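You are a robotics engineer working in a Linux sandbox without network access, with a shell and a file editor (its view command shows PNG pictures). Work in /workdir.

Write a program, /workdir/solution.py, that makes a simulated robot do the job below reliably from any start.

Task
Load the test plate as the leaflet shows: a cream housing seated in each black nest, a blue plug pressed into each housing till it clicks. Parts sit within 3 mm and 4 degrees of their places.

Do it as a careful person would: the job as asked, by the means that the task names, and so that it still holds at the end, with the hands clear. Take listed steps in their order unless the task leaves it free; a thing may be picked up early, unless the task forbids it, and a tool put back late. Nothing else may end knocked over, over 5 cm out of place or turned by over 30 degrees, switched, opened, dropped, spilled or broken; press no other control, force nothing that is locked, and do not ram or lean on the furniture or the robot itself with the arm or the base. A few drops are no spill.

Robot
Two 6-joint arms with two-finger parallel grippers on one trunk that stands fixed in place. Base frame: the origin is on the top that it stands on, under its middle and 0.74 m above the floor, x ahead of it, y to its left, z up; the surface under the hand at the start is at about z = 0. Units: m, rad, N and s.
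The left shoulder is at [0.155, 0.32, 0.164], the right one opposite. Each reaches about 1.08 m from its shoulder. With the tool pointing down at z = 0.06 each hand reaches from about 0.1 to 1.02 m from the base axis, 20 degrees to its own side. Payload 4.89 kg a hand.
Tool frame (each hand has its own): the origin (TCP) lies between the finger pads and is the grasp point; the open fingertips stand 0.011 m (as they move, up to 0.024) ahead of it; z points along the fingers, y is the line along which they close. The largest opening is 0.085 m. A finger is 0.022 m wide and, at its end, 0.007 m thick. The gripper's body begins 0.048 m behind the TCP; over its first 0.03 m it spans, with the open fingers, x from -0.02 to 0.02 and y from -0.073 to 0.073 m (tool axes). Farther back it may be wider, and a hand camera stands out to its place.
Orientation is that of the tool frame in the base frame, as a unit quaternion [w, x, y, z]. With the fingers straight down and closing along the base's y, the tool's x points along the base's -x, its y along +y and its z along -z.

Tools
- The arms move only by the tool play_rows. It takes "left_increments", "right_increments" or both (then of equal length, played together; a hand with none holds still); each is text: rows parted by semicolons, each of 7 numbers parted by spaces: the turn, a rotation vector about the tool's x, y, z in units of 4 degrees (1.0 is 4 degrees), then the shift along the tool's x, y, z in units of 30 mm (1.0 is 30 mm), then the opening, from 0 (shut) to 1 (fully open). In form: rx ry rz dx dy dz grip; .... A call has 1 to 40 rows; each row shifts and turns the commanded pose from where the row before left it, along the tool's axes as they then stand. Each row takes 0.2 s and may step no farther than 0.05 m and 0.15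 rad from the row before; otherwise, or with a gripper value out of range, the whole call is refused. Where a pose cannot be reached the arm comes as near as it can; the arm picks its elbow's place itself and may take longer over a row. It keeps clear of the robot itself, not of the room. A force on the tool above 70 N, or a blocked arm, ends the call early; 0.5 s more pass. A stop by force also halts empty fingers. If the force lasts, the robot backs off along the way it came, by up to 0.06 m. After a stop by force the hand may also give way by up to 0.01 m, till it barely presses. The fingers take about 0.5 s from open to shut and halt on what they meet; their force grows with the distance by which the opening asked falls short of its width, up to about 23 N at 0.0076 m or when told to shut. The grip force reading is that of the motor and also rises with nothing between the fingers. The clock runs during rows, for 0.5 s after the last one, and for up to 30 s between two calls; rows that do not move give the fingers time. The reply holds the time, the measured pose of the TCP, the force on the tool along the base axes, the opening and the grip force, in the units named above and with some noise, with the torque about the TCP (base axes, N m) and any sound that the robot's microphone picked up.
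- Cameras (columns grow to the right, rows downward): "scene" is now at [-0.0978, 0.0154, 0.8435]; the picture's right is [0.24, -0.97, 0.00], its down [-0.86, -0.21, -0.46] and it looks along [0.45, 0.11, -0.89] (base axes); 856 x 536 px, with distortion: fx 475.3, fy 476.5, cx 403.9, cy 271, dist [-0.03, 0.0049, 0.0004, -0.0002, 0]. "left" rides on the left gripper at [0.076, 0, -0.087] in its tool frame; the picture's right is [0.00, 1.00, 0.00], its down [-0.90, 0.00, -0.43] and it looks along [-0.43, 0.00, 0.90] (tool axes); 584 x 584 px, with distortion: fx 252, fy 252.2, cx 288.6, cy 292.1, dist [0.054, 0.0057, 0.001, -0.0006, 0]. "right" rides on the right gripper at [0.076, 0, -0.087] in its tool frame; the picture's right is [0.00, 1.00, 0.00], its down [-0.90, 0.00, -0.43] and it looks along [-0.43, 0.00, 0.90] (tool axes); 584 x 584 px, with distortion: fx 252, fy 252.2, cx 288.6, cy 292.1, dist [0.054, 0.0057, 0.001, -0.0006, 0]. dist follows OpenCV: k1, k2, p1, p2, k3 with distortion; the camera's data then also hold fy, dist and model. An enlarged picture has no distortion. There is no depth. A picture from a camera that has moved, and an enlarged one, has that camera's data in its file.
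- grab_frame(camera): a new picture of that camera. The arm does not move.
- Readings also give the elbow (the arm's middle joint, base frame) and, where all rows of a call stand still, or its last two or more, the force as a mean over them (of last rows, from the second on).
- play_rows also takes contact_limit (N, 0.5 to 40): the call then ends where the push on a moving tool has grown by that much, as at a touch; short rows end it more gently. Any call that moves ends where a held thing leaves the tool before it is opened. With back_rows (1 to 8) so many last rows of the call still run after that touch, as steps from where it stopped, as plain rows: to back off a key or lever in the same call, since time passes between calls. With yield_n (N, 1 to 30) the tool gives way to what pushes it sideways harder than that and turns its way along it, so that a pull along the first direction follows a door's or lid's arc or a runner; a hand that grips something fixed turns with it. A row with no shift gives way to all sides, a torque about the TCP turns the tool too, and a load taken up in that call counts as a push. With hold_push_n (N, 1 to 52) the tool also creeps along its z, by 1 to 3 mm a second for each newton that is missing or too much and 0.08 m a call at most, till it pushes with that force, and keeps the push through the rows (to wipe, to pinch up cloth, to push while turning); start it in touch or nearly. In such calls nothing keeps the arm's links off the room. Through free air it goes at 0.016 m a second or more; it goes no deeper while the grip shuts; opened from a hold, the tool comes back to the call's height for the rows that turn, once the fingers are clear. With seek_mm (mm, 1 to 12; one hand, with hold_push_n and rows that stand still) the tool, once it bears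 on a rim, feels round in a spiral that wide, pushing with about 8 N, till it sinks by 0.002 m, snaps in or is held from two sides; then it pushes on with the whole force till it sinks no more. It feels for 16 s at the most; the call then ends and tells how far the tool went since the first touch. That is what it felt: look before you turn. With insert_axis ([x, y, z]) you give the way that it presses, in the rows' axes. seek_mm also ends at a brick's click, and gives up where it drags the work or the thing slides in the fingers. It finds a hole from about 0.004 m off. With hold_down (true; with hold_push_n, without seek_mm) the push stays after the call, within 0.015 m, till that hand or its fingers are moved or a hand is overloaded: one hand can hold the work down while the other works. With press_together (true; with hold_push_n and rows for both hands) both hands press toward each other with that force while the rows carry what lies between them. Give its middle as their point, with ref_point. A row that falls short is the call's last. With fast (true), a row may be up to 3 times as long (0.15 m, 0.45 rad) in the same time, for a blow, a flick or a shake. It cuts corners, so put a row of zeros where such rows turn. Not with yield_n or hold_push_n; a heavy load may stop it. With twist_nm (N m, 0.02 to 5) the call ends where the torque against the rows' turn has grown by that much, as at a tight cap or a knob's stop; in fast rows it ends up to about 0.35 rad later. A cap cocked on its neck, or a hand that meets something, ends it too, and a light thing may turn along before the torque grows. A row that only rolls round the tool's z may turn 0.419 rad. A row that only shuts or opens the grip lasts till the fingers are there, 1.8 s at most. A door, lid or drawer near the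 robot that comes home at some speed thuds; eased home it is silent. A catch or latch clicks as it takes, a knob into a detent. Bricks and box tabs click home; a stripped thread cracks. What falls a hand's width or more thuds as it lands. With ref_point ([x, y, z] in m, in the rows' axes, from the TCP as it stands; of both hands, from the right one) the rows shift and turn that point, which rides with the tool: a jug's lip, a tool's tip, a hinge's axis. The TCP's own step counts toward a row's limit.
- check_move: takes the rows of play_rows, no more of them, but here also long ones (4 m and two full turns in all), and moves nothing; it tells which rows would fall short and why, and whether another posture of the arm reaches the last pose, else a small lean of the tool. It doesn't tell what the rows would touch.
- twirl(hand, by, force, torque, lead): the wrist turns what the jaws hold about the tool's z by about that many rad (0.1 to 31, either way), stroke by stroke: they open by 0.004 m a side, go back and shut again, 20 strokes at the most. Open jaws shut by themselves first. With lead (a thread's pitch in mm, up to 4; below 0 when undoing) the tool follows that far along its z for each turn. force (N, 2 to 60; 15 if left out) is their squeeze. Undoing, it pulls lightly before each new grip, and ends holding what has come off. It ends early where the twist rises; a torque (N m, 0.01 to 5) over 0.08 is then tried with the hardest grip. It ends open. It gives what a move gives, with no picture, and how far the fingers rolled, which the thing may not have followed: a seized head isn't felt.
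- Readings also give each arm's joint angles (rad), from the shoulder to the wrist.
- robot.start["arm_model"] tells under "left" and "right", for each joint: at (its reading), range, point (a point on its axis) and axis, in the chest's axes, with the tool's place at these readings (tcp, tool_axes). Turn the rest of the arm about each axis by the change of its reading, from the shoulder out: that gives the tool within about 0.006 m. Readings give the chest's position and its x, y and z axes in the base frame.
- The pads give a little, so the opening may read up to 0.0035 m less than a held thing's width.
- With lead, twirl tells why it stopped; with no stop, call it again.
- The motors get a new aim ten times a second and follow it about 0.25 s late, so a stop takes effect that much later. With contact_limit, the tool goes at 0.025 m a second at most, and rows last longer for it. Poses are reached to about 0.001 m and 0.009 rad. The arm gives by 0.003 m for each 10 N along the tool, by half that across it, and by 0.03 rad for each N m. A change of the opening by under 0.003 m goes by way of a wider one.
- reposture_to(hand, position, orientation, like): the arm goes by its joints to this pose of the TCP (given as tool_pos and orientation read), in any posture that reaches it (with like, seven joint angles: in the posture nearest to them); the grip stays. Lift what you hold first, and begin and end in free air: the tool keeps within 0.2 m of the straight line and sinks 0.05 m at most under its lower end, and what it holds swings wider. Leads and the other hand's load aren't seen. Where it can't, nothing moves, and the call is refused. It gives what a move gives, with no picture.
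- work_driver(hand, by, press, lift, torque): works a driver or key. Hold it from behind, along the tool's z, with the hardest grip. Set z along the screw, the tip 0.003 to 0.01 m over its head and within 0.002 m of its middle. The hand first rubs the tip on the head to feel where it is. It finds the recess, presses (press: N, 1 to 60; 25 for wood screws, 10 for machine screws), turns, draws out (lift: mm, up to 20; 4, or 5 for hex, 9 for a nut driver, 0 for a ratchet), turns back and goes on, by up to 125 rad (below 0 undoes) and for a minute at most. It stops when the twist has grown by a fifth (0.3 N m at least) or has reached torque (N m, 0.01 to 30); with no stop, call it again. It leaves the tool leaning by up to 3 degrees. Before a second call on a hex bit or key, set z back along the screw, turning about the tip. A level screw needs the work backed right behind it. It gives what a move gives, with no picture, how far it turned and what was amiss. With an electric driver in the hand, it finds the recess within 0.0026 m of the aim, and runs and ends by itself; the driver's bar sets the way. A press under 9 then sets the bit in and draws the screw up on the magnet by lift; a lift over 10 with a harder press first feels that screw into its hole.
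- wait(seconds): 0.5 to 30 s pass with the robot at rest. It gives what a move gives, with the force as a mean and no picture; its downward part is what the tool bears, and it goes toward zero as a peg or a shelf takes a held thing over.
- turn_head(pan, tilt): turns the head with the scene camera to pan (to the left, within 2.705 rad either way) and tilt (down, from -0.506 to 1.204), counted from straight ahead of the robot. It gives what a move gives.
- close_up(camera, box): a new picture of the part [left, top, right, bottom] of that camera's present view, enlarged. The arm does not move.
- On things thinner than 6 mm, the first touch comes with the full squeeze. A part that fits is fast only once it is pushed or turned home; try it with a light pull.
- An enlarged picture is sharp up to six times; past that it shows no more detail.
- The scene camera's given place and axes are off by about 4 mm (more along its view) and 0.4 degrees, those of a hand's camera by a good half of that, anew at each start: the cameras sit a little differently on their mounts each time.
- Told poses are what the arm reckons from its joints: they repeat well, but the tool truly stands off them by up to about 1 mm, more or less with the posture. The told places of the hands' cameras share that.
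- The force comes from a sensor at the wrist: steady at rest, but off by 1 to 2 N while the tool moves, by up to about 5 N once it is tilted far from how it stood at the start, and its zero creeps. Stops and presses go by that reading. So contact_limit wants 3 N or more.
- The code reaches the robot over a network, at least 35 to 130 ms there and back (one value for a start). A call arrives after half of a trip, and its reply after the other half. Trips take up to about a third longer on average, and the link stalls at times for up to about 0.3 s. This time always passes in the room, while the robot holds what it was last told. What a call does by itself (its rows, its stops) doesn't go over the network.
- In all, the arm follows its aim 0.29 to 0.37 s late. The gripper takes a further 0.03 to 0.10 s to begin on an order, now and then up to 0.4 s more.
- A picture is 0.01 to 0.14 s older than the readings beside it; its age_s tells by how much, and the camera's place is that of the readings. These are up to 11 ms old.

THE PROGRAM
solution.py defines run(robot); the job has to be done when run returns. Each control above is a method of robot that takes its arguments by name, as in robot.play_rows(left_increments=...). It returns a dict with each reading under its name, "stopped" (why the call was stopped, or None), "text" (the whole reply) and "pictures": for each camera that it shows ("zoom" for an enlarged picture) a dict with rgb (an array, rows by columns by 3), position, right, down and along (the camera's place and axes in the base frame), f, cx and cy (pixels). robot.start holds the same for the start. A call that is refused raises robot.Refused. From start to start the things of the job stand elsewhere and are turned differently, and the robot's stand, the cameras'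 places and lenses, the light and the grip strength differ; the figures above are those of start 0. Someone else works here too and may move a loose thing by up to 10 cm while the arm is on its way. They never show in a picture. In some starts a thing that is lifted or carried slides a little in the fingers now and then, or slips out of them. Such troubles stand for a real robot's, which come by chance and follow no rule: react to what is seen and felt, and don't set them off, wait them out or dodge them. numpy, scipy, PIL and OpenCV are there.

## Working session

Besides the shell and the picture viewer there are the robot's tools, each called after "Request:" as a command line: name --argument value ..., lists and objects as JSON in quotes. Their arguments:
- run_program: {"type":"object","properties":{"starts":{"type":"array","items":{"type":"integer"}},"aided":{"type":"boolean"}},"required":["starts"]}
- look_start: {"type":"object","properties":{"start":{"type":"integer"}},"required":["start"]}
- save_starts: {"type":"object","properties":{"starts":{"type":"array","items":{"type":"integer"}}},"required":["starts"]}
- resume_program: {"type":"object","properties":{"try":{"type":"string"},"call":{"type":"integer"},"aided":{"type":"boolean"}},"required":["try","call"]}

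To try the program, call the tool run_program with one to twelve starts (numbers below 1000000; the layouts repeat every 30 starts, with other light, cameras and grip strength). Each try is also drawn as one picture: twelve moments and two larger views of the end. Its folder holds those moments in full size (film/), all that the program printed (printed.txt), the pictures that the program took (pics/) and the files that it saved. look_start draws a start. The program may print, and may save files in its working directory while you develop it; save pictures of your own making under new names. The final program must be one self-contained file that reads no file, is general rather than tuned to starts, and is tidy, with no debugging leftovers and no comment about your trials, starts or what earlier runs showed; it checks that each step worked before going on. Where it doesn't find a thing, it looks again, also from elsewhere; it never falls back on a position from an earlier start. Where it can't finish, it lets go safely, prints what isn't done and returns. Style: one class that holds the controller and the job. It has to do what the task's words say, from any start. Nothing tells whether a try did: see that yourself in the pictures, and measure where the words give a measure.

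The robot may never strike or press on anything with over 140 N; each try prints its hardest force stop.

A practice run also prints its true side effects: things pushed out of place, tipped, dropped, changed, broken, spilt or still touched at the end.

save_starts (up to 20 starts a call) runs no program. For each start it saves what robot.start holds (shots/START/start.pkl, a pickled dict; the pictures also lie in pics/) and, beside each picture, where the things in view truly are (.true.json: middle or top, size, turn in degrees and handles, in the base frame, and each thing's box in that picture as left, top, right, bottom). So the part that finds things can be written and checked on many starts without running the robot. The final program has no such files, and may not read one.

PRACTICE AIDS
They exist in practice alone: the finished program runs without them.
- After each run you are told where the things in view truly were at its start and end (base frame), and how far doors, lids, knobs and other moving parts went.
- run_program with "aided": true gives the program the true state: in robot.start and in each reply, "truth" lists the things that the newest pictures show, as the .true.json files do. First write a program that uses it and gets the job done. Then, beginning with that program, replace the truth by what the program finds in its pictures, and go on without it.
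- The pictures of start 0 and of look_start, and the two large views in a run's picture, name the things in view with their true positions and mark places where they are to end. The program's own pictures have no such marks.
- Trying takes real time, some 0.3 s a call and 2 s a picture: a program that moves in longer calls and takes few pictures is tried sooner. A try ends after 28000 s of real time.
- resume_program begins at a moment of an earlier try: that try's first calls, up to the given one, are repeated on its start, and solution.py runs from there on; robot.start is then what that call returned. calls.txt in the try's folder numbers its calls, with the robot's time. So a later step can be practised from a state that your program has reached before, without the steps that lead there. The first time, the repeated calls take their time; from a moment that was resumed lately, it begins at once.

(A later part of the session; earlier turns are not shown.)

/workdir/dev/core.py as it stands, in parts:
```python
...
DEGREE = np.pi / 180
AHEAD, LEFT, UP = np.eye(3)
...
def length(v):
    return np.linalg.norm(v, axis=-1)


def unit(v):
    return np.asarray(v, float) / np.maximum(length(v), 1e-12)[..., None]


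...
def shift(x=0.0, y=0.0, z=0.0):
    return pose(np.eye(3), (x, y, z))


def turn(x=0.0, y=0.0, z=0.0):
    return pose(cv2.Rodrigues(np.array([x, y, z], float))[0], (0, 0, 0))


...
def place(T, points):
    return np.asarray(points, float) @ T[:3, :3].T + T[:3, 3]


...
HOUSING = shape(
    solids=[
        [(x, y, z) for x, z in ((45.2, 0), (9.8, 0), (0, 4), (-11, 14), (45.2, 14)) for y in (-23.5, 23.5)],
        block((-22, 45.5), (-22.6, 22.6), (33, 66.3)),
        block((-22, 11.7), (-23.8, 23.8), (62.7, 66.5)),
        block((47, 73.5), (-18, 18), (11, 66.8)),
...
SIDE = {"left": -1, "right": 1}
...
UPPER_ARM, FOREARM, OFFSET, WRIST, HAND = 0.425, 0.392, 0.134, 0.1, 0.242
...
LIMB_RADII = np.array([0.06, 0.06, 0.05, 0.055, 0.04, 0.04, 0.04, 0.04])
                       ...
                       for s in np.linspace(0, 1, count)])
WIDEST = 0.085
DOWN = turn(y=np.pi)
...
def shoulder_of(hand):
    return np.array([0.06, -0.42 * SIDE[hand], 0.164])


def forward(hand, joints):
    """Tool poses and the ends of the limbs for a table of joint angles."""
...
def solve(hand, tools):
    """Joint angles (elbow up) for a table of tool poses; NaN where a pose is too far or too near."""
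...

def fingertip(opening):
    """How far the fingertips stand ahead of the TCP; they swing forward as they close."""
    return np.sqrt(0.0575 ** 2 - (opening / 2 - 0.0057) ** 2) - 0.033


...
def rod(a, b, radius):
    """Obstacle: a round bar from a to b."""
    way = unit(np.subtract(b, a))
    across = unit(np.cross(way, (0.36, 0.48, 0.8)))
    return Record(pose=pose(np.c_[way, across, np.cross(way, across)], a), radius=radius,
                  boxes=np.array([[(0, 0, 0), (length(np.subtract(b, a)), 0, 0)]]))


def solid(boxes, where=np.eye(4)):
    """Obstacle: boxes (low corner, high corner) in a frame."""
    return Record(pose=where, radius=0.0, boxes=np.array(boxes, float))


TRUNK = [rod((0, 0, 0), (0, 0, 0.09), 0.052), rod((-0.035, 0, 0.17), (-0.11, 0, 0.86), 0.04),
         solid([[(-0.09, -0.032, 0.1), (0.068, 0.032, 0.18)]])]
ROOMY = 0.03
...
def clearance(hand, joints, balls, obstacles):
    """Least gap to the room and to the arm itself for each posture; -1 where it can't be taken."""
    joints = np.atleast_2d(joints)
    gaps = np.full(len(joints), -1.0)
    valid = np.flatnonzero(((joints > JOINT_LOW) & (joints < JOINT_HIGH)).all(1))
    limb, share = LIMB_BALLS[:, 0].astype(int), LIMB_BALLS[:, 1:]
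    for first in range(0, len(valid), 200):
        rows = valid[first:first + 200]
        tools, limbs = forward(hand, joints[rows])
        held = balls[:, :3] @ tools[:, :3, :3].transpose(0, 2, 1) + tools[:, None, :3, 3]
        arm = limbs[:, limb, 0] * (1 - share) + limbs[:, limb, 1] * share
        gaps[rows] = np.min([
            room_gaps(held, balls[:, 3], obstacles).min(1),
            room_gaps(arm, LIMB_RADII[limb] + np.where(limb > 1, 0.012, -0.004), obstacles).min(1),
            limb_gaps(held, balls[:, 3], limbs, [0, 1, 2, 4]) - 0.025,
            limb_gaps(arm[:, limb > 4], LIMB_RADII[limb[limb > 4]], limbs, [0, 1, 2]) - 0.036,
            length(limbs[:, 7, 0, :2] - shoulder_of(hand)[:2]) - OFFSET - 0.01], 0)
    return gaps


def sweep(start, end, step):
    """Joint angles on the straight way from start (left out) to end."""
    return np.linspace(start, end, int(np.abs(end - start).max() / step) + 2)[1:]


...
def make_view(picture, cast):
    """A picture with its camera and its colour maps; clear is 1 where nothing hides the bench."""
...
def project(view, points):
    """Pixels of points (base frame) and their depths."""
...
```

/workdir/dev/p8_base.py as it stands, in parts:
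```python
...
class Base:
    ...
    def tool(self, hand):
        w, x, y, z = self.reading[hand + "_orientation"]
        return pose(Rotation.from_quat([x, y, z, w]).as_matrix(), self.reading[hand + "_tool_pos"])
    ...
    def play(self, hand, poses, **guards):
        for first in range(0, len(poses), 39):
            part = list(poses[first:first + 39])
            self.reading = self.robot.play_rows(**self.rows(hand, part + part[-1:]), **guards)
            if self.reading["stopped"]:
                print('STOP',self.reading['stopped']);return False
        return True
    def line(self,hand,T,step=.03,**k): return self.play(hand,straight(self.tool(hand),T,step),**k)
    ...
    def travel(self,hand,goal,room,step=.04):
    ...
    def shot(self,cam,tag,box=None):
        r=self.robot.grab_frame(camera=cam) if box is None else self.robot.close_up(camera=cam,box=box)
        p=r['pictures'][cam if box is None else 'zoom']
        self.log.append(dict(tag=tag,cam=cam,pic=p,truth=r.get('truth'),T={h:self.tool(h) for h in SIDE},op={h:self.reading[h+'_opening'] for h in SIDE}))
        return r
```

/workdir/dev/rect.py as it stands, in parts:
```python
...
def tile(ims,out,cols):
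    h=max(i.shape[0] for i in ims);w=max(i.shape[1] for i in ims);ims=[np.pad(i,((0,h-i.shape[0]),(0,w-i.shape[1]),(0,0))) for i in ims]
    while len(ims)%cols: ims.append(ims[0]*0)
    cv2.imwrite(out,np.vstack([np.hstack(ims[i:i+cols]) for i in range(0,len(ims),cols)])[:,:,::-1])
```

Request:
run_program --starts '[37]' --aided true

```text
start 37: the program ran to its end; ended at 18 s after 14 calls; force stops 0; side effects: none; picture: runs/013_start37/film.png
truly, at the start (base frame, m): valve housing middle [0.135, 0.212, 0.052], turned -82.0 degrees; valve housing middle [0.284, 0.426, 0.06], turned -87.0 degrees; valve housing middle [0.381, 0.431, 0.06], turned -87.0 degrees; test plug middle [0.4, -0.128, 0.017], turned 154.0 degrees; test plug middle [0.19, -0.093, 0.013], turned -42.0 degrees; test plug middle [0.162, 0.062, 0.013], turned -128.0 degrees; leaflet middle [0.568, 0.238, 0.133], turned -87.0 degrees; plug tray middle [0.394, -0.127, 0.006], turned -63.0 degrees; pocket tray middle [0.284, 0.424, 0.011], turned -87.0 degrees
truly, at the end (base frame, m): valve housing middle [0.135, 0.212, 0.052], turned -82.0 degrees; valve housing middle [0.284, 0.426, 0.06], turned -87.0 degrees; valve housing middle [0.381, 0.431, 0.06], turned -87.0 degrees; test plug middle [0.162, 0.062, 0.013], turned -128.0 degrees; leaflet middle [0.568, 0.238, 0.133], turned -87.0 degrees
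```

```bash
cd /workdir/dev && cat > v1.py <<'E'
from core import *
import pickle,glob
from rect import tile
L=pickle.load(open(sorted(glob.glob('../runs/*_start37'))[-1]+'/log.pkl','rb'))
ims=[]
ball=unit(np.random.default_rng(0).normal(size=(400,3)))
for l in L:
    v=make_view(l['pic'],(0,0));im=l['pic']['rgb'].copy()
    limbs=forward('left',solve('left',l['T']['left']))[1][0]
    for (a,b),r in list(zip(limbs,LIMB_RADII))[:3]:
        px,dp=project(v,(np.linspace(a,b,8)[:,None]+r*ball).reshape(-1,3))
        cv2.polylines(im,[cv2.convexHull(np.int32(px[dp>.02]))],True,(255,0,0),1)
    ims.append(im)
tile(ims,'a.png',3)
E
python3 v1.py
```

```text
(no output)
```

View /workdir/dev/a.png

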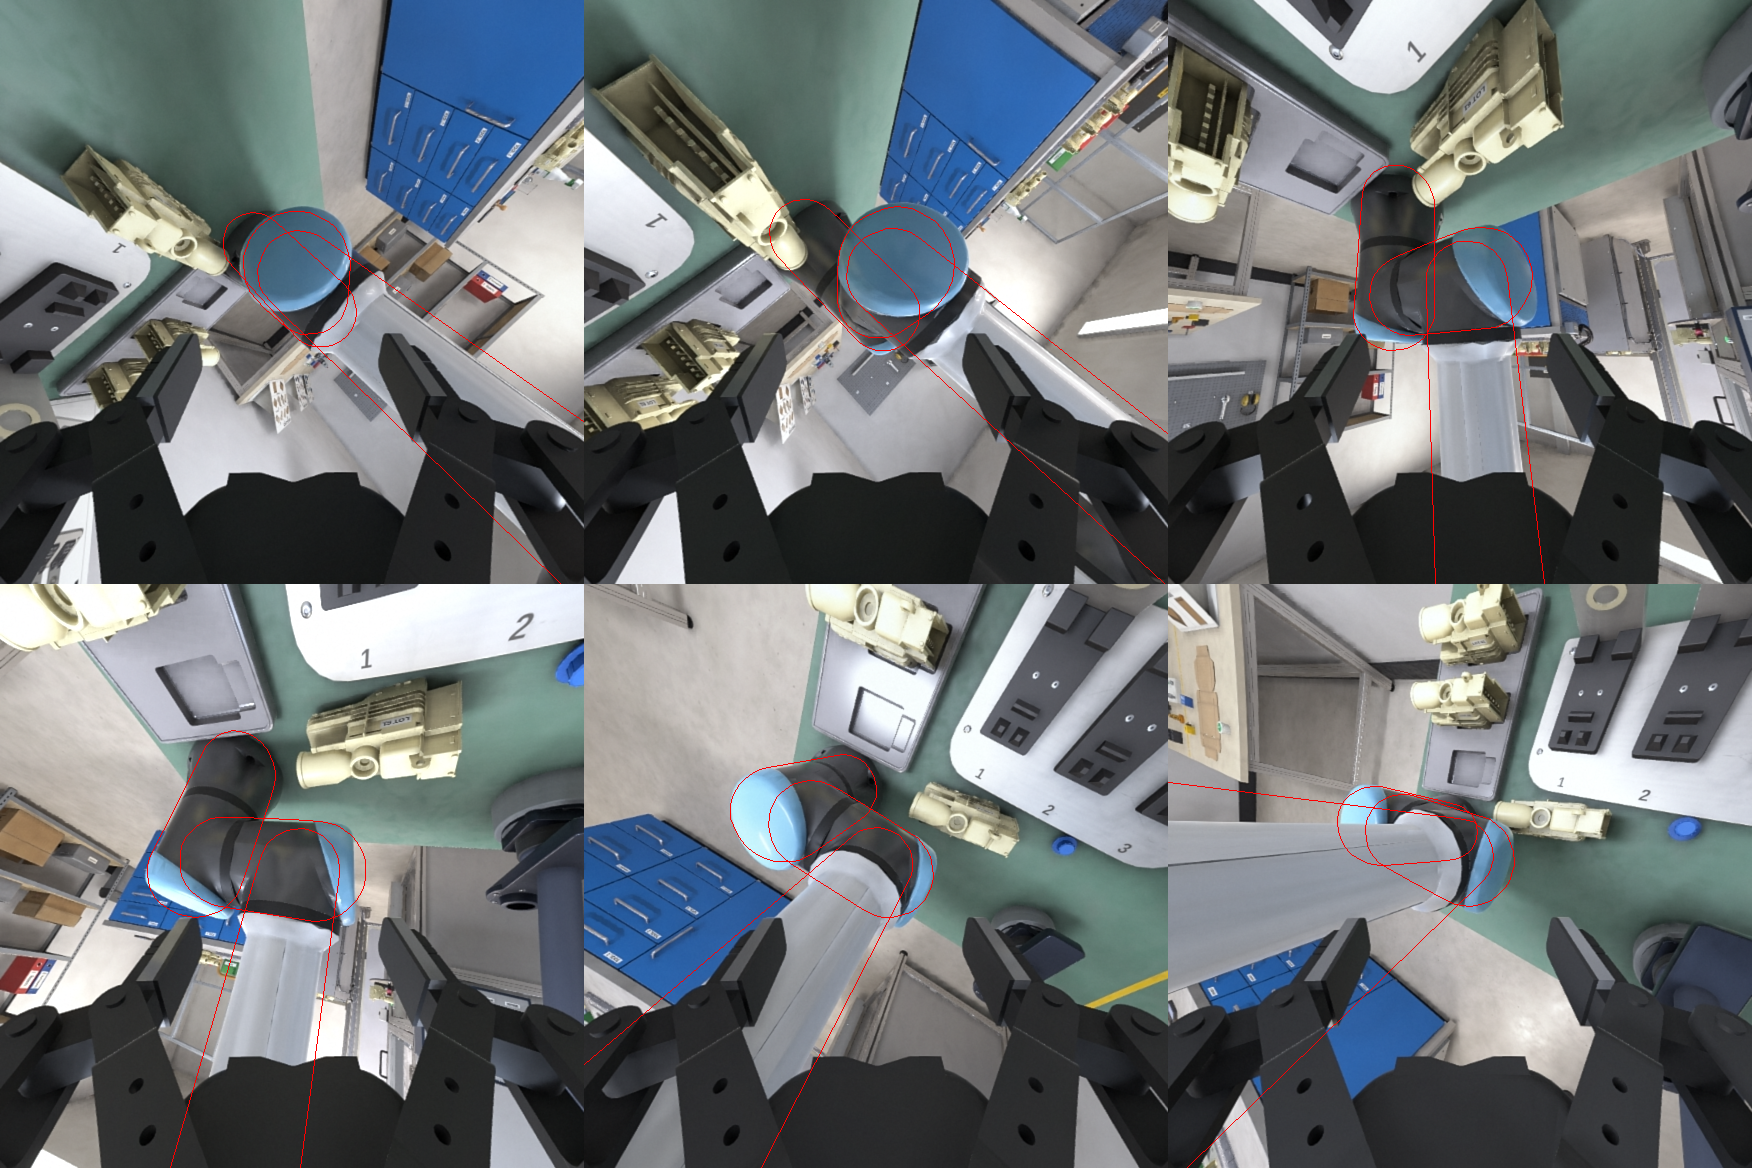

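```bash
cd /workdir/dev && cat > e10.py <<'E'
import pickle
def run(robot):
    d=Base(robot)
    room=[solid([[(.4,-2,0),(2,2,.28)],[(-2,-2,-1),(2,2,.03)],[(.7,-2,0),(2,2,2)]])]
    for h in SIDE:
        T=d.tool(h);d.line(h,shift(-max(0,T[0,3]-.55),0,.43-T[2,3])@T)
    d.shot('scene','s')
    q=solve('left',d.tool('left'))[0];sg=-1 if q[0]>-1 else 1
    out=[];first=None;n=0
    def near(r):
        H=[t for t in r['truth'] if t['name']=='valve housing']
        return min(H,key=lambda t:np.hypot(t['centre'][0]-.06,t['centre'][1]-.42)) if H else None
    for i in range(60):
        q[0]+=sg*DEGREE*1.0
        ok=d.play('left',[forward('left',q)[0][0]])
        t=near(d.reading)
        if t is None or i%10==0: t=near(d.shot('scene','s'))
        out.append((d.reading['left_joint angles'],t,ok))
        if first is None: first=t
        if t and first and length(np.subtract(t['centre'],first['centre']))>.0015: n+=1
        if n>12 or not ok: break
    pickle.dump(out,open('sweep.pkl','wb'))
E
cat core.py p8_base.py e10.py > ../solution.py
```

```text
(no output)
```

Request:
run_program --starts '[46,40,43,39]' --aided true

```text
start 46: the program ran to its end; ended at 23 s after 23 calls; force stops 0; side effects: load housing is still touched; picture: runs/014_start46/film.png
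truly, at the start (base frame, m): valve housing middle [0.193, 0.29, 0.052], turned -168.0 degrees; valve housing middle [0.348, 0.467, 0.06], turned -86.0 degrees; valve housing middle [0.445, 0.474, 0.06], turned -86.0 degrees; test plug middle [0.371, -0.108, 0.017], turned -174.0 degrees; test plug middle [0.123, 0.041, 0.013], turned 37.0 degrees; test plug middle [0.471, 0.213, 0.013], turned 130.0 degrees; leaflet middle [0.63, 0.194, 0.133], turned -90.0 degrees; diaphragm middle [0.388, -0.29, 0.012], turned 90.0 degrees; retaining cap middle [0.388, -0.223, 0.012], turned 90.0 degrees; plunger middle [0.388, -0.37, 0.018], turned 90.0 degrees; diaphragm middle [0.318, -0.29, 0.012], turned 90.0 degrees; leaflet middle [0.612, -0.535, 0.133], turned -90.0 degrees; retaining cap middle [0.318, -0.223, 0.012], turned 90.0 degrees; plunger middle [0.318, -0.37, 0.018], turned 90.0 degrees; diaphragm tray middle [0.318, -0.255, 0.005], turned -90.0 degrees; plunger holder middle [0.318, -0.37, 0.007], turned -90.0 degrees
truly, at the end (base frame, m): valve housing middle [0.212, 0.304, 0.052], turned -169.0 degrees; valve housing middle [0.348, 0.467, 0.06], turned -86.0 degrees; valve housing middle [0.445, 0.474, 0.06], turned -86.0 degrees; test plug middle [0.371, -0.108, 0.017], turned -174.0 degrees; test plug middle [0.123, 0.041, 0.013], turned 37.0 degrees; test plug middle [0.471, 0.213, 0.013], turned 130.0 degrees; leaflet middle [0.63, 0.194, 0.133], turned -90.0 degrees; diaphragm middle [0.388, -0.29, 0.012], turned 90.0 degrees; plunger middle [0.388, -0.37, 0.018], turned 90.0 degrees; retaining cap middle [0.388, -0.223, 0.012], turned 90.0 degrees; leaflet middle [0.612, -0.535, 0.133], turned -90.0 degrees
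STOP stopped in row 2 (left hand): the arm was blocked (upper arm on something outside); the commanded pose is now the measured one

start 40: the program ran to its end; ended at 28 s after 27 calls; force stops 0; side effects: load housing is still touched; picture: runs/014_start40/film.png
truly, at the start (base frame, m): valve housing middle [0.189, 0.332, 0.057], turned -139.0 degrees; valve housing middle [0.355, 0.419, 0.06], turned -89.0 degrees; valve housing middle [0.452, 0.421, 0.06], turned -89.0 degrees; test plug middle [0.077, 0.056, 0.013], turned -12.0 degrees; test plug middle [0.125, -0.117, 0.013], turned 8.0 degrees; test plug middle [0.332, -0.132, 0.017], turned -154.0 degrees; leaflet middle [0.599, 0.07, 0.133], turned -82.0 degrees; pocket tray middle [0.355, 0.418, 0.011], turned -89.0 degrees; plug tray middle [0.349, -0.105, 0.006], turned -86.0 degrees
truly, at the end (base frame, m): valve housing middle [0.218, 0.342, 0.057], turned -145.0 degrees; valve housing middle [0.377, 0.431, 0.06], turned -89.0 degrees; valve housing middle [0.474, 0.433, 0.06], turned -89.0 degrees; test plug middle [0.077, 0.056, 0.013], turned -12.0 degrees; test plug middle [0.125, -0.117, 0.013], turned 8.0 degrees; test plug middle [0.332, -0.132, 0.017], turned -154.0 degrees; leaflet middle [0.599, 0.07, 0.133], turned -82.0 degrees

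start 43: the program ran to its end; ended at 46 s after 42 calls; force stops 0; side effects: load housing is still touched; picture: runs/014_start43/film.png
truly, at the start (base frame, m): valve housing middle [0.128, 0.275, 0.051], turned 18.0 degrees; valve housing middle [0.389, 0.366, 0.06], turned -103.0 degrees; valve housing middle [0.482, 0.341, 0.06], turned -102.0 degrees; test plug middle [0.163, -0.122, 0.013], turned -19.0 degrees; test plug middle [0.489, -0.088, 0.013], turned -98.0 degrees; test plug middle [0.148, -0.195, 0.013], turned -109.0 degrees; leaflet middle [0.623, 0.113, 0.133], turned -90.0 degrees; retaining cap middle [0.388, -0.323, 0.012], turned 90.0 degrees; diaphragm middle [0.388, -0.39, 0.012], turned 90.0 degrees; leaflet middle [0.612, -0.635, 0.133], turned -90.0 degrees; plunger middle [0.388, -0.47, 0.018], turned 90.0 degrees; retaining cap middle [0.318, -0.323, 0.012], turned 90.0 degrees; pocket tray middle [0.383, 0.36, 0.011], turned -103.0 degrees; plug tray middle [0.328, -0.185, 0.006], turned -90.0 degrees; diaphragm tray middle [0.318, -0.355, 0.005], turned -90.0 degrees; diaphragm middle [0.318, -0.39, 0.012], turned 90.0 degrees
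truly, at the end (base frame, m): valve housing middle [0.16, 0.291, 0.052], turned 26.0 degrees; valve housing middle [0.396, 0.368, 0.06], turned -104.0 degrees; valve housing middle [0.488, 0.342, 0.06], turned -103.0 degrees; test plug middle [0.163, -0.122, 0.013], turned -19.0 degrees; test plug middle [0.489, -0.088, 0.013], turned -98.0 degrees; test plug middle [0.148, -0.195, 0.013], turned -109.0 degrees; retaining cap middle [0.388, -0.323, 0.012], turned 90.0 degrees

start 39: the program ran to its end; ended at 30 s after 29 calls; force stops 0; side effects: load housing is still touched; picture: runs/014_start39/film.png
truly, at the start (base frame, m): valve housing middle [0.123, 0.26, 0.052], turned -105.0 degrees; valve housing middle [0.359, 0.408, 0.06], turned -88.0 degrees; valve housing middle [0.456, 0.411, 0.06], turned -88.0 degrees; test plug middle [0.213, 0.01, 0.013], turned -164.0 degrees; test plug middle [0.244, -0.069, 0.013], turned -140.0 degrees; test plug middle [0.443, 0.081, 0.013], turned -64.0 degrees; leaflet middle [0.626, 0.142, 0.133], turned -89.0 degrees; leaflet middle [0.612, -0.585, 0.133], turned -90.0 degrees; retaining cap middle [0.388, -0.273, 0.012], turned 90.0 degrees; diaphragm middle [0.388, -0.34, 0.012], turned 90.0 degrees; plunger middle [0.388, -0.42, 0.018], turned 90.0 degrees; pocket tray middle [0.359, 0.407, 0.011], turned -88.0 degrees; retaining cap middle [0.318, -0.273, 0.012], turned 90.0 degrees; diaphragm middle [0.318, -0.34, 0.012], turned 90.0 degrees; diaphragm tray middle [0.318, -0.305, 0.005], turned -90.0 degrees; plunger middle [0.318, -0.42, 0.018], turned 90.0 degrees
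truly, at the end (base frame, m): valve housing middle [0.154, 0.269, 0.051], turned -103.0 degrees; valve housing middle [0.359, 0.408, 0.06], turned -88.0 degrees; valve housing middle [0.456, 0.411, 0.06], turned -88.0 degrees; test plug middle [0.213, 0.01, 0.013], turned -164.0 degrees; test plug middle [0.244, -0.069, 0.013], turned -140.0 degrees; test plug middle [0.443, 0.081, 0.013], turned -64.0 degrees; retaining cap middle [0.388, -0.273, 0.012], turned 90.0 degrees
```

```bash
cd /workdir/dev && cat > v2.py <<'E'
from core import *
import pickle,glob
np.set_printoptions(precision=1,suppress=True,linewidth=200)
def hpose(t): return shift(*t['centre'])@turn(z=t['yaw']*DEGREE)@turn(y=-t['tilt']*DEGREE)@shift(z=-.052)
for f in sorted(glob.glob('../runs/014*/sweep.pkl')):
    print(f);last=None
    for q,t,ok in pickle.load(open(f,'rb')):
        if t is None: continue
        key=(t['centre'],t['yaw'],t['tilt'])
        if key==last and ok: continue
        last=key
        a=-q[0];out=np.array([np.cos(a),np.sin(a),0]);aside=np.array([out[1],-out[0],0])
        s=''
        for name,P in (('lug',HOUSING.corners[-1]),('conn',HOUSING.corners[4]),('tube',HOUSING.corners[6])):
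            L=(place(hpose(t),P)-[.06,.42,.164])@np.c_[out,aside,UP]*1000
            dd=length(L-np.c_[0*L[:,0],np.clip(L[:,1],38,158),0*L[:,0]]);s+=f' {name} {dd.min():.0f} {L[dd.argmin()]}'
        print(f'{np.degrees(a):.0f} q2={q[1]:.2f}',key,s,'' if ok else 'STOP')
E
python3 v2.py
```

```text
../runs/014_start39/sweep.pkl
1 q2=0.02 ([0.123, 0.26, 0.052], -105.0, 0)  lug 95 [ 57.6 202.7 -60.6] conn 92 [ 36.7 202.4 -71.7] tube 104 [ 66.9  90.7 -80.1] 
10 q2=0.02 ([0.124, 0.261, 0.052], -106.0, 0)  lug 83 [ 25.7 208.2 -60.6] conn 85 [  5.1 204.3 -71.7] tube 96 [ 57.8 101.3 -77.1] 
10 q2=0.02 ([0.125, 0.261, 0.052], -107.0, 1)  lug 81 [ 23.  207.8 -59.9] conn 84 [  2.5 203.3 -70.9] tube 98 [ 58.5 102.2 -78.3] 
12 q2=0.02 ([0.127, 0.262, 0.052], -108.0, 2)  lug 79 [ 21.  206.6 -59.2] conn 83 [  0.5 201.5 -70.1] tube 100 [ 60.2 102.7 -79.5] 
12 q2=0.02 ([0.129, 0.262, 0.052], -107.0, 3)  lug 79 [ 20.6 206.7 -58.5] conn 82 [ -0.  201.9 -69.3] tube 100 [ 59.5 103.1 -80.7] 
13 q2=0.01 ([0.132, 0.263, 0.052], -107.0, 4)  lug 78 [ 20.9 206.  -57.8] conn 81 [  0.3 200.9 -68.5] tube 102 [ 61.3 103.3 -81.9] 
14 q2=0.02 ([0.134, 0.264, 0.052], -106.0, 5)  lug 77 [ 20.3 205.3 -57.1] conn 80 [ -0.4 200.4 -67.8] tube 103 [ 60.6 103.1 -83.2] 
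15 q2=0.02 ([0.137, 0.264, 0.052], -105.0, 6)  lug 77 [ 21.  205.7 -56.5] conn 80 [  0.2 201.1 -67. ] tube 104 [ 60.9 103.9 -84.4] 
17 q2=0.01 ([0.14, 0.265, 0.052], -105.0, 7)  lug 76 [ 18.8 206.7 -54.9] conn 79 [ -1.  200.2 -66.3] tube 106 [ 61.8 104.9 -85.7] 
17 q2=0.02 ([0.142, 0.265, 0.051], -105.0, 8)  lug 76 [ 18.8 206.6 -55.3] conn 79 [ -1.1 200.1 -66.6] tube 108 [ 62.7 105.8 -88. ] 
19 q2=0.02 ([0.145, 0.265, 0.051], -104.0, 10)  lug 75 [ 19.6 206.4 -54.1] conn 78 [ -0.5 200.2 -65.2] tube 110 [ 62.9 106.6 -90.5] 
19 q2=0.02 ([0.147, 0.266, 0.051], -104.0, 11)  lug 74 [ 18.9 205.6 -53.5] conn 77 [ -1.2 199.2 -64.5] tube 112 [ 63.5 107.1 -91.8] 
21 q2=0.02 ([0.149, 0.267, 0.051], -104.0, 11)  lug 74 [ 17.4 205.6 -53.5] conn 76 [ -2.6 198.9 -64.5] tube 112 [ 63.8 108.  -91.8] 
21 q2=0.02 ([0.151, 0.268, 0.051], -104.0, 11)  lug 74 [ 16.4 205.7 -53.5] conn 76 [ -3.5 198.6 -64.5] tube 112 [ 64.3 108.8 -91.8] 
23 q2=0.02 ([0.154, 0.269, 0.051], -103.0, 11)  lug 74 [ 15.9 206.4 -53.5] conn 77 [ -3.9 199.3 -64.5] tube 112 [ 64.1 109.7 -91.8] 
../runs/014_start40/sweep.pkl
1 q2=0.02 ([0.189, 0.332, 0.057], -139.0, 6)  lug 111 [ 97.9 124.9 -53.1] conn 90 [ 68.3 123.5 -59.3] tube 192 [171.6  30.3 -86.4] 
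8 q2=0.02 ([0.19, 0.332, 0.057], -140.0, 6)  lug 98 [ 82.4 135.4 -53.1] conn 80 [ 53.3 129.9 -59.3] tube 189 [168.5  51.9 -86.4] 
8 q2=0.02 ([0.192, 0.332, 0.057], -140.0, 6)  lug 98 [ 82.1 137.1 -53.1] conn 80 [ 53.  131.1 -59.3] tube 190 [171.6  57.5 -82.5] 
10 q2=0.02 ([0.194, 0.333, 0.057], -141.0, 6)  lug 97 [ 80.9 137.4 -53.1] conn 79 [ 52.1 130.3 -59.3] tube 192 [173.3  61.2 -82.5] 
10 q2=0.02 ([0.196, 0.333, 0.057], -142.0, 6)  lug 96 [ 80.3 138.3 -53.1] conn 79 [ 51.8 130.3 -59.3] tube 194 [175.2  65.2 -82.5] 
12 q2=0.02 ([0.198, 0.334, 0.057], -142.0, 6)  lug 96 [ 80.  139.2 -53.1] conn 79 [ 51.6 130.6 -59.3] tube 194 [176.1  67.7 -82.5] 
12 q2=0.02 ([0.2, 0.335, 0.057], -142.0, 6)  lug 96 [ 79.8 140.  -53.1] conn 79 [ 51.5 131.  -59.3] tube 195 [177.1  70.2 -82.5] 
14 q2=0.02 ([0.202, 0.336, 0.057], -142.0, 6)  lug 96 [ 79.4 140.9 -53.1] conn 78 [ 51.3 131.4 -59.3] tube 196 [178.   72.8 -82.5] 
15 q2=0.02 ([0.205, 0.337, 0.057], -143.0, 6)  lug 95 [ 79.2 141.6 -53.1] conn 79 [ 51.5 131.  -59.3] tube 198 [180.3  77.4 -82.5] 
16 q2=0.02 ([0.207, 0.337, 0.057], -143.0, 6)  lug 95 [ 79.1 143.2 -53.1] conn 79 [ 51.6 132.3 -59.3] tube 199 [181.1  80.5 -82.5] 
17 q2=0.02 ([0.209, 0.338, 0.057], -143.0, 6)  lug 95 [ 78.6 144.3 -53.1] conn 78 [ 51.2 132.8 -59.3] tube 200 [181.8  83.5 -82.5] 
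17 q2=0.02 ([0.211, 0.339, 0.057], -144.0, 6)  lug 95 [ 78.4 144.3 -53.1] conn 79 [ 51.4 132.  -59.3] tube 201 [183.4  86.8 -82.5] 
19 q2=0.02 ([0.214, 0.34, 0.057], -144.0, 6)  lug 94 [ 78.1 146.2 -53.1] conn 78 [ 51.4 133.2 -59.3] tube 202 [184.5  91.2 -82.5] 
19 q2=0.02 ([0.215, 0.341, 0.057], -144.0, 6)  lug 94 [ 77.7 146.4 -53.1] conn 78 [ 51.2 133.1 -59.3] tube 202 [184.7  92.6 -82.5] 
21 q2=0.01 ([0.218, 0.342, 0.057], -145.0, 6)  lug 94 [ 77.3 147.5 -53.1] conn 78 [ 51.3 133.2 -59.3] tube 204 [187.6 101.7 -79.4] 
../runs/014_start43/sweep.pkl
-16 q2=0.16 ([0.128, 0.275, 0.051], 18.0, 11)  lug 135 [123.   95.7 -56. ] conn 144 [129.3  89.6 -64.5] tube 98 [ 35.6 161.1 -90.9] 
7 q2=0.16 ([0.131, 0.276, 0.051], 18.0, 11)  lug 98 [ 81.  134.3 -56. ] conn 110 [ 89.2 131.  -64.5] tube 92 [-19.1 166.  -89.3] 
8 q2=0.16 ([0.133, 0.277, 0.051], 19.0, 11)  lug 98 [ 80.4 134.6 -56. ] conn 110 [ 88.6 131.3 -64.5] tube 92 [-19.7 166.1 -89.3] 
8 q2=0.16 ([0.136, 0.278, 0.051], 20.0, 11)  lug 99 [ 81.2 134.7 -56. ] conn 110 [ 89.3 131.4 -64.5] tube 92 [-18.9 166.6 -89.3] 
10 q2=0.16 ([0.138, 0.279, 0.051], 21.0, 11)  lug 98 [ 80.6 135.  -56. ] conn 110 [ 88.8 131.7 -64.5] tube 92 [-19.5 166.8 -89.3] 
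11 q2=0.16 ([0.141, 0.28, 0.051], 21.0, 11)  lug 99 [ 81.2 136.1 -56. ] conn 110 [ 89.4 133.  -64.5] tube 92 [-19.5 166.  -89.3] 
12 q2=0.16 ([0.143, 0.281, 0.051], 22.0, 11)  lug 98 [ 80.7 136.4 -56. ] conn 110 [ 88.9 133.3 -64.5] tube 92 [-19.9 166.3 -89.3] 
12 q2=0.16 ([0.145, 0.283, 0.051], 22.0, 11)  lug 98 [ 80.9 136.2 -56. ] conn 110 [ 89.2 133.2 -64.5] tube 92 [-20.2 164.5 -89.3] 
14 q2=0.16 ([0.148, 0.284, 0.051], 23.0, 11)  lug 99 [ 81.2 136.9 -56. ] conn 110 [ 89.4 133.9 -64.5] tube 92 [-20.  165.1 -89.3] 
15 q2=0.16 ([0.15, 0.285, 0.051], 24.0, 11)  lug 98 [ 80.6 137.4 -56. ] conn 110 [ 88.9 134.4 -64.5] tube 92 [-20.6 165.5 -89.3] 
16 q2=0.16 ([0.153, 0.286, 0.051], 24.0, 12)  lug 98 [ 80.6 138.7 -55.5] conn 110 [ 89.  135.8 -63.8] tube 93 [-20.4 165.1 -90.6] 
17 q2=0.16 ([0.155, 0.288, 0.052], 24.0, 12)  lug 97 [ 80.4 138.8 -54.5] conn 109 [ 88.9 136.1 -62.8] tube 92 [-21.1 163.3 -89.6] 
18 q2=0.16 ([0.158, 0.29, 0.052], 25.0, 12)  lug 98 [ 81.3 138.7 -54.5] conn 110 [ 89.8 136.  -62.8] tube 92 [-20.2 163.2 -89.6] 
19 q2=0.16 ([0.16, 0.291, 0.052], 26.0, 12)  lug 97 [ 80.7 139.4 -54.5] conn 109 [ 89.2 136.7 -62.8] tube 92 [-20.8 163.8 -89.6] 
../runs/014_start46/sweep.pkl
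1 q2=0.02 ([0.193, 0.29, 0.052], -168.0, 0)  lug 104 [ 82.6 148.9 -63.2] conn 92 [ 58.1 133.1 -71.7] tube 212 [197.1 108.3 -77.1] 
5 q2=0.02 ([0.194, 0.29, 0.052], -169.0, 0)  lug 96 [ 73.9 153.4 -61.7] conn 87 [ 49.7 135.7 -71.7] tube 205 [190.9 127.7 -75.2] 
6 q2=0.02 ([0.195, 0.29, 0.052], -169.0, 0)  lug 95 [ 71.9 154.9 -61.7] conn 86 [ 48.1 136.7 -71.7] tube 204 [189.4 131.4 -75.2] 
7 q2=0.02 ([0.197, 0.291, 0.052], -169.0, 0)  lug 95 [ 71.6 155.2 -61.7] conn 86 [ 48.  136.7 -71.7] tube 204 [189.4 133.6 -75.2] 
8 q2=0.02 ([0.199, 0.292, 0.052], -169.0, 0)  lug 94 [ 71.2 155.6 -61.7] conn 86 [ 47.9 136.7 -71.7] tube 204 [189.4 135.9 -75.2] 
9 q2=0.02 ([0.201, 0.294, 0.052], -169.0, 0)  lug 94 [ 70.5 155.3 -61.7] conn 86 [ 47.6 135.9 -71.7] tube 203 [189.2 142.8 -74.5] 
10 q2=0.02 ([0.203, 0.295, 0.052], -168.0, 0)  lug 93 [ 69.8 156.8 -61.7] conn 86 [ 47.  137.4 -71.7] tube 203 [188.6 144.5 -74.5] 
11 q2=0.02 ([0.205, 0.297, 0.052], -168.0, 0)  lug 93 [ 69.6 156.3 -61.7] conn 86 [ 47.1 136.5 -71.7] tube 203 [188.6 145.9 -74.5] 
12 q2=0.02 ([0.207, 0.299, 0.052], -167.0, 0)  lug 93 [ 69.5 156.8 -61.7] conn 86 [ 46.9 137.  -71.7] tube 203 [188.4 146.3 -74.5] 
12 q2=0.02 ([0.209, 0.301, 0.052], -167.0, 0)  lug 93 [ 69.3 156.4 -61.7] conn 86 [ 47.1 136.3 -71.7] tube 203 [188.4 147.8 -74.5] 
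14 q2=0.02 ([0.21, 0.302, 0.052], -167.0, 0)  lug 92 [ 67.6 156.9 -61.7] conn 85 [ 45.5 162.  -71.7] tube 201 [186.8 150.6 -74.5] 
15 q2=0.02 ([0.211, 0.302, 0.052], -167.0, 1)  lug 90 [ 66.3 158.5 -60.9] conn 83 [ 43.9 163.1 -70.4] tube 200 [185.4 154.6 -75.7] 
16 q2=0.02 ([0.212, 0.303, 0.052], -168.0, 2)  lug 89 [ 65.9 161.6 -60. ] conn 82 [ 43.4 161.8 -69.2] tube 200 [185.  157.7 -76.9] 
17 q2=0.02 ([0.212, 0.303, 0.052], -169.0, 2)  lug 87 [ 62.5 162.  -60. ] conn 80 [ 40.1 161.4 -69.2] tube 197 [181.2 167.6 -77.6] 
17 q2=0.02 ([0.212, 0.304, 0.052], -169.0, 2)  lug 86 [ 61.  161.7 -60. ] conn 79 [ 38.6 160.9 -69.2] tube 196 [179.6 168.6 -77.6] STOP
```

```bash
cd /workdir/dev && python3 - <<'E'
s=open('p3_arm.py').read()
s=s.replace('''def fingertip(''','''def hanging(hand, swing, reach, height, roll=0.0):
    """Joint angles with the tool straight down, so far out from the shoulder and so high."""
    side = SIDE[hand]
    tool = (shift(*shoulder_of(hand)[:2]) @ turn(z=side * swing)
            @ shift(reach, side * OFFSET, height) @ turn(z=roll) @ DOWN)
    return solve(hand, tool)[0]


def fingertip(''')
s=s.replace('np.where(limb > 1, 0.012, -0.004)','LIMB_PADDING').replace('WIDEST = 0.085','LIMB_PADDING = 0.018\nWIDEST = 0.085')
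s=s.replace("solid([[(-0.09, -0.032, 0.1), (0.068, 0.032, 0.18)]])]","rod((-0.11, 0, 0.8), (-0.11, 0, 0.9), 0.09), solid([[(-0.09, -0.032, 0.1), (0.068, 0.032, 0.18)]])]")
open('p3_arm.py','w').write(s)
E
cat > e11.py <<'E'
import pickle
def run(robot):
    d=Base(robot)
    room=[solid([[(.4,-2,0),(2,2,.28)],[(-2,-2,-1),(2,2,.05)],[(.66,-2,0),(2,2,2)]])]
    def go(h,x,y,z,yaw,pitch=0):
        T=shift(x,y,z)@turn(z=yaw)@DOWN@turn(y=pitch);return d.travel(h,solve(h,T)[0],room)
    for h in SIDE:
        T=d.tool(h);d.line(h,shift(z=.4-T[2,3])@T)
    sw={h:solve(h,d.tool(h))[0,0] for h in SIDE}
    d.travel('right',hanging('right',0,.3,.6),room)
    d.travel('left',hanging('left',sw['left'],.4,.42),room);d.shot('left','l0')
    d.travel('left',hanging('left',sw['left'],.27,.62,-1.57),room);d.shot('left','l1')
    d.shot('scene','s')
    go('right',.4,.0,.42,2.6);d.shot('right','r1')
    go('right',.27,.1,.33,0,0);d.shot('right','r2')
    pickle.dump(d.log,open('log.pkl','wb'))
E
cat p1_pose.py p2_shape.py p3_arm.py p4_see.py p5_fit.py > core.py; cat core.py p8_base.py e11.py > ../solution.py
```

```text
(no output)
```

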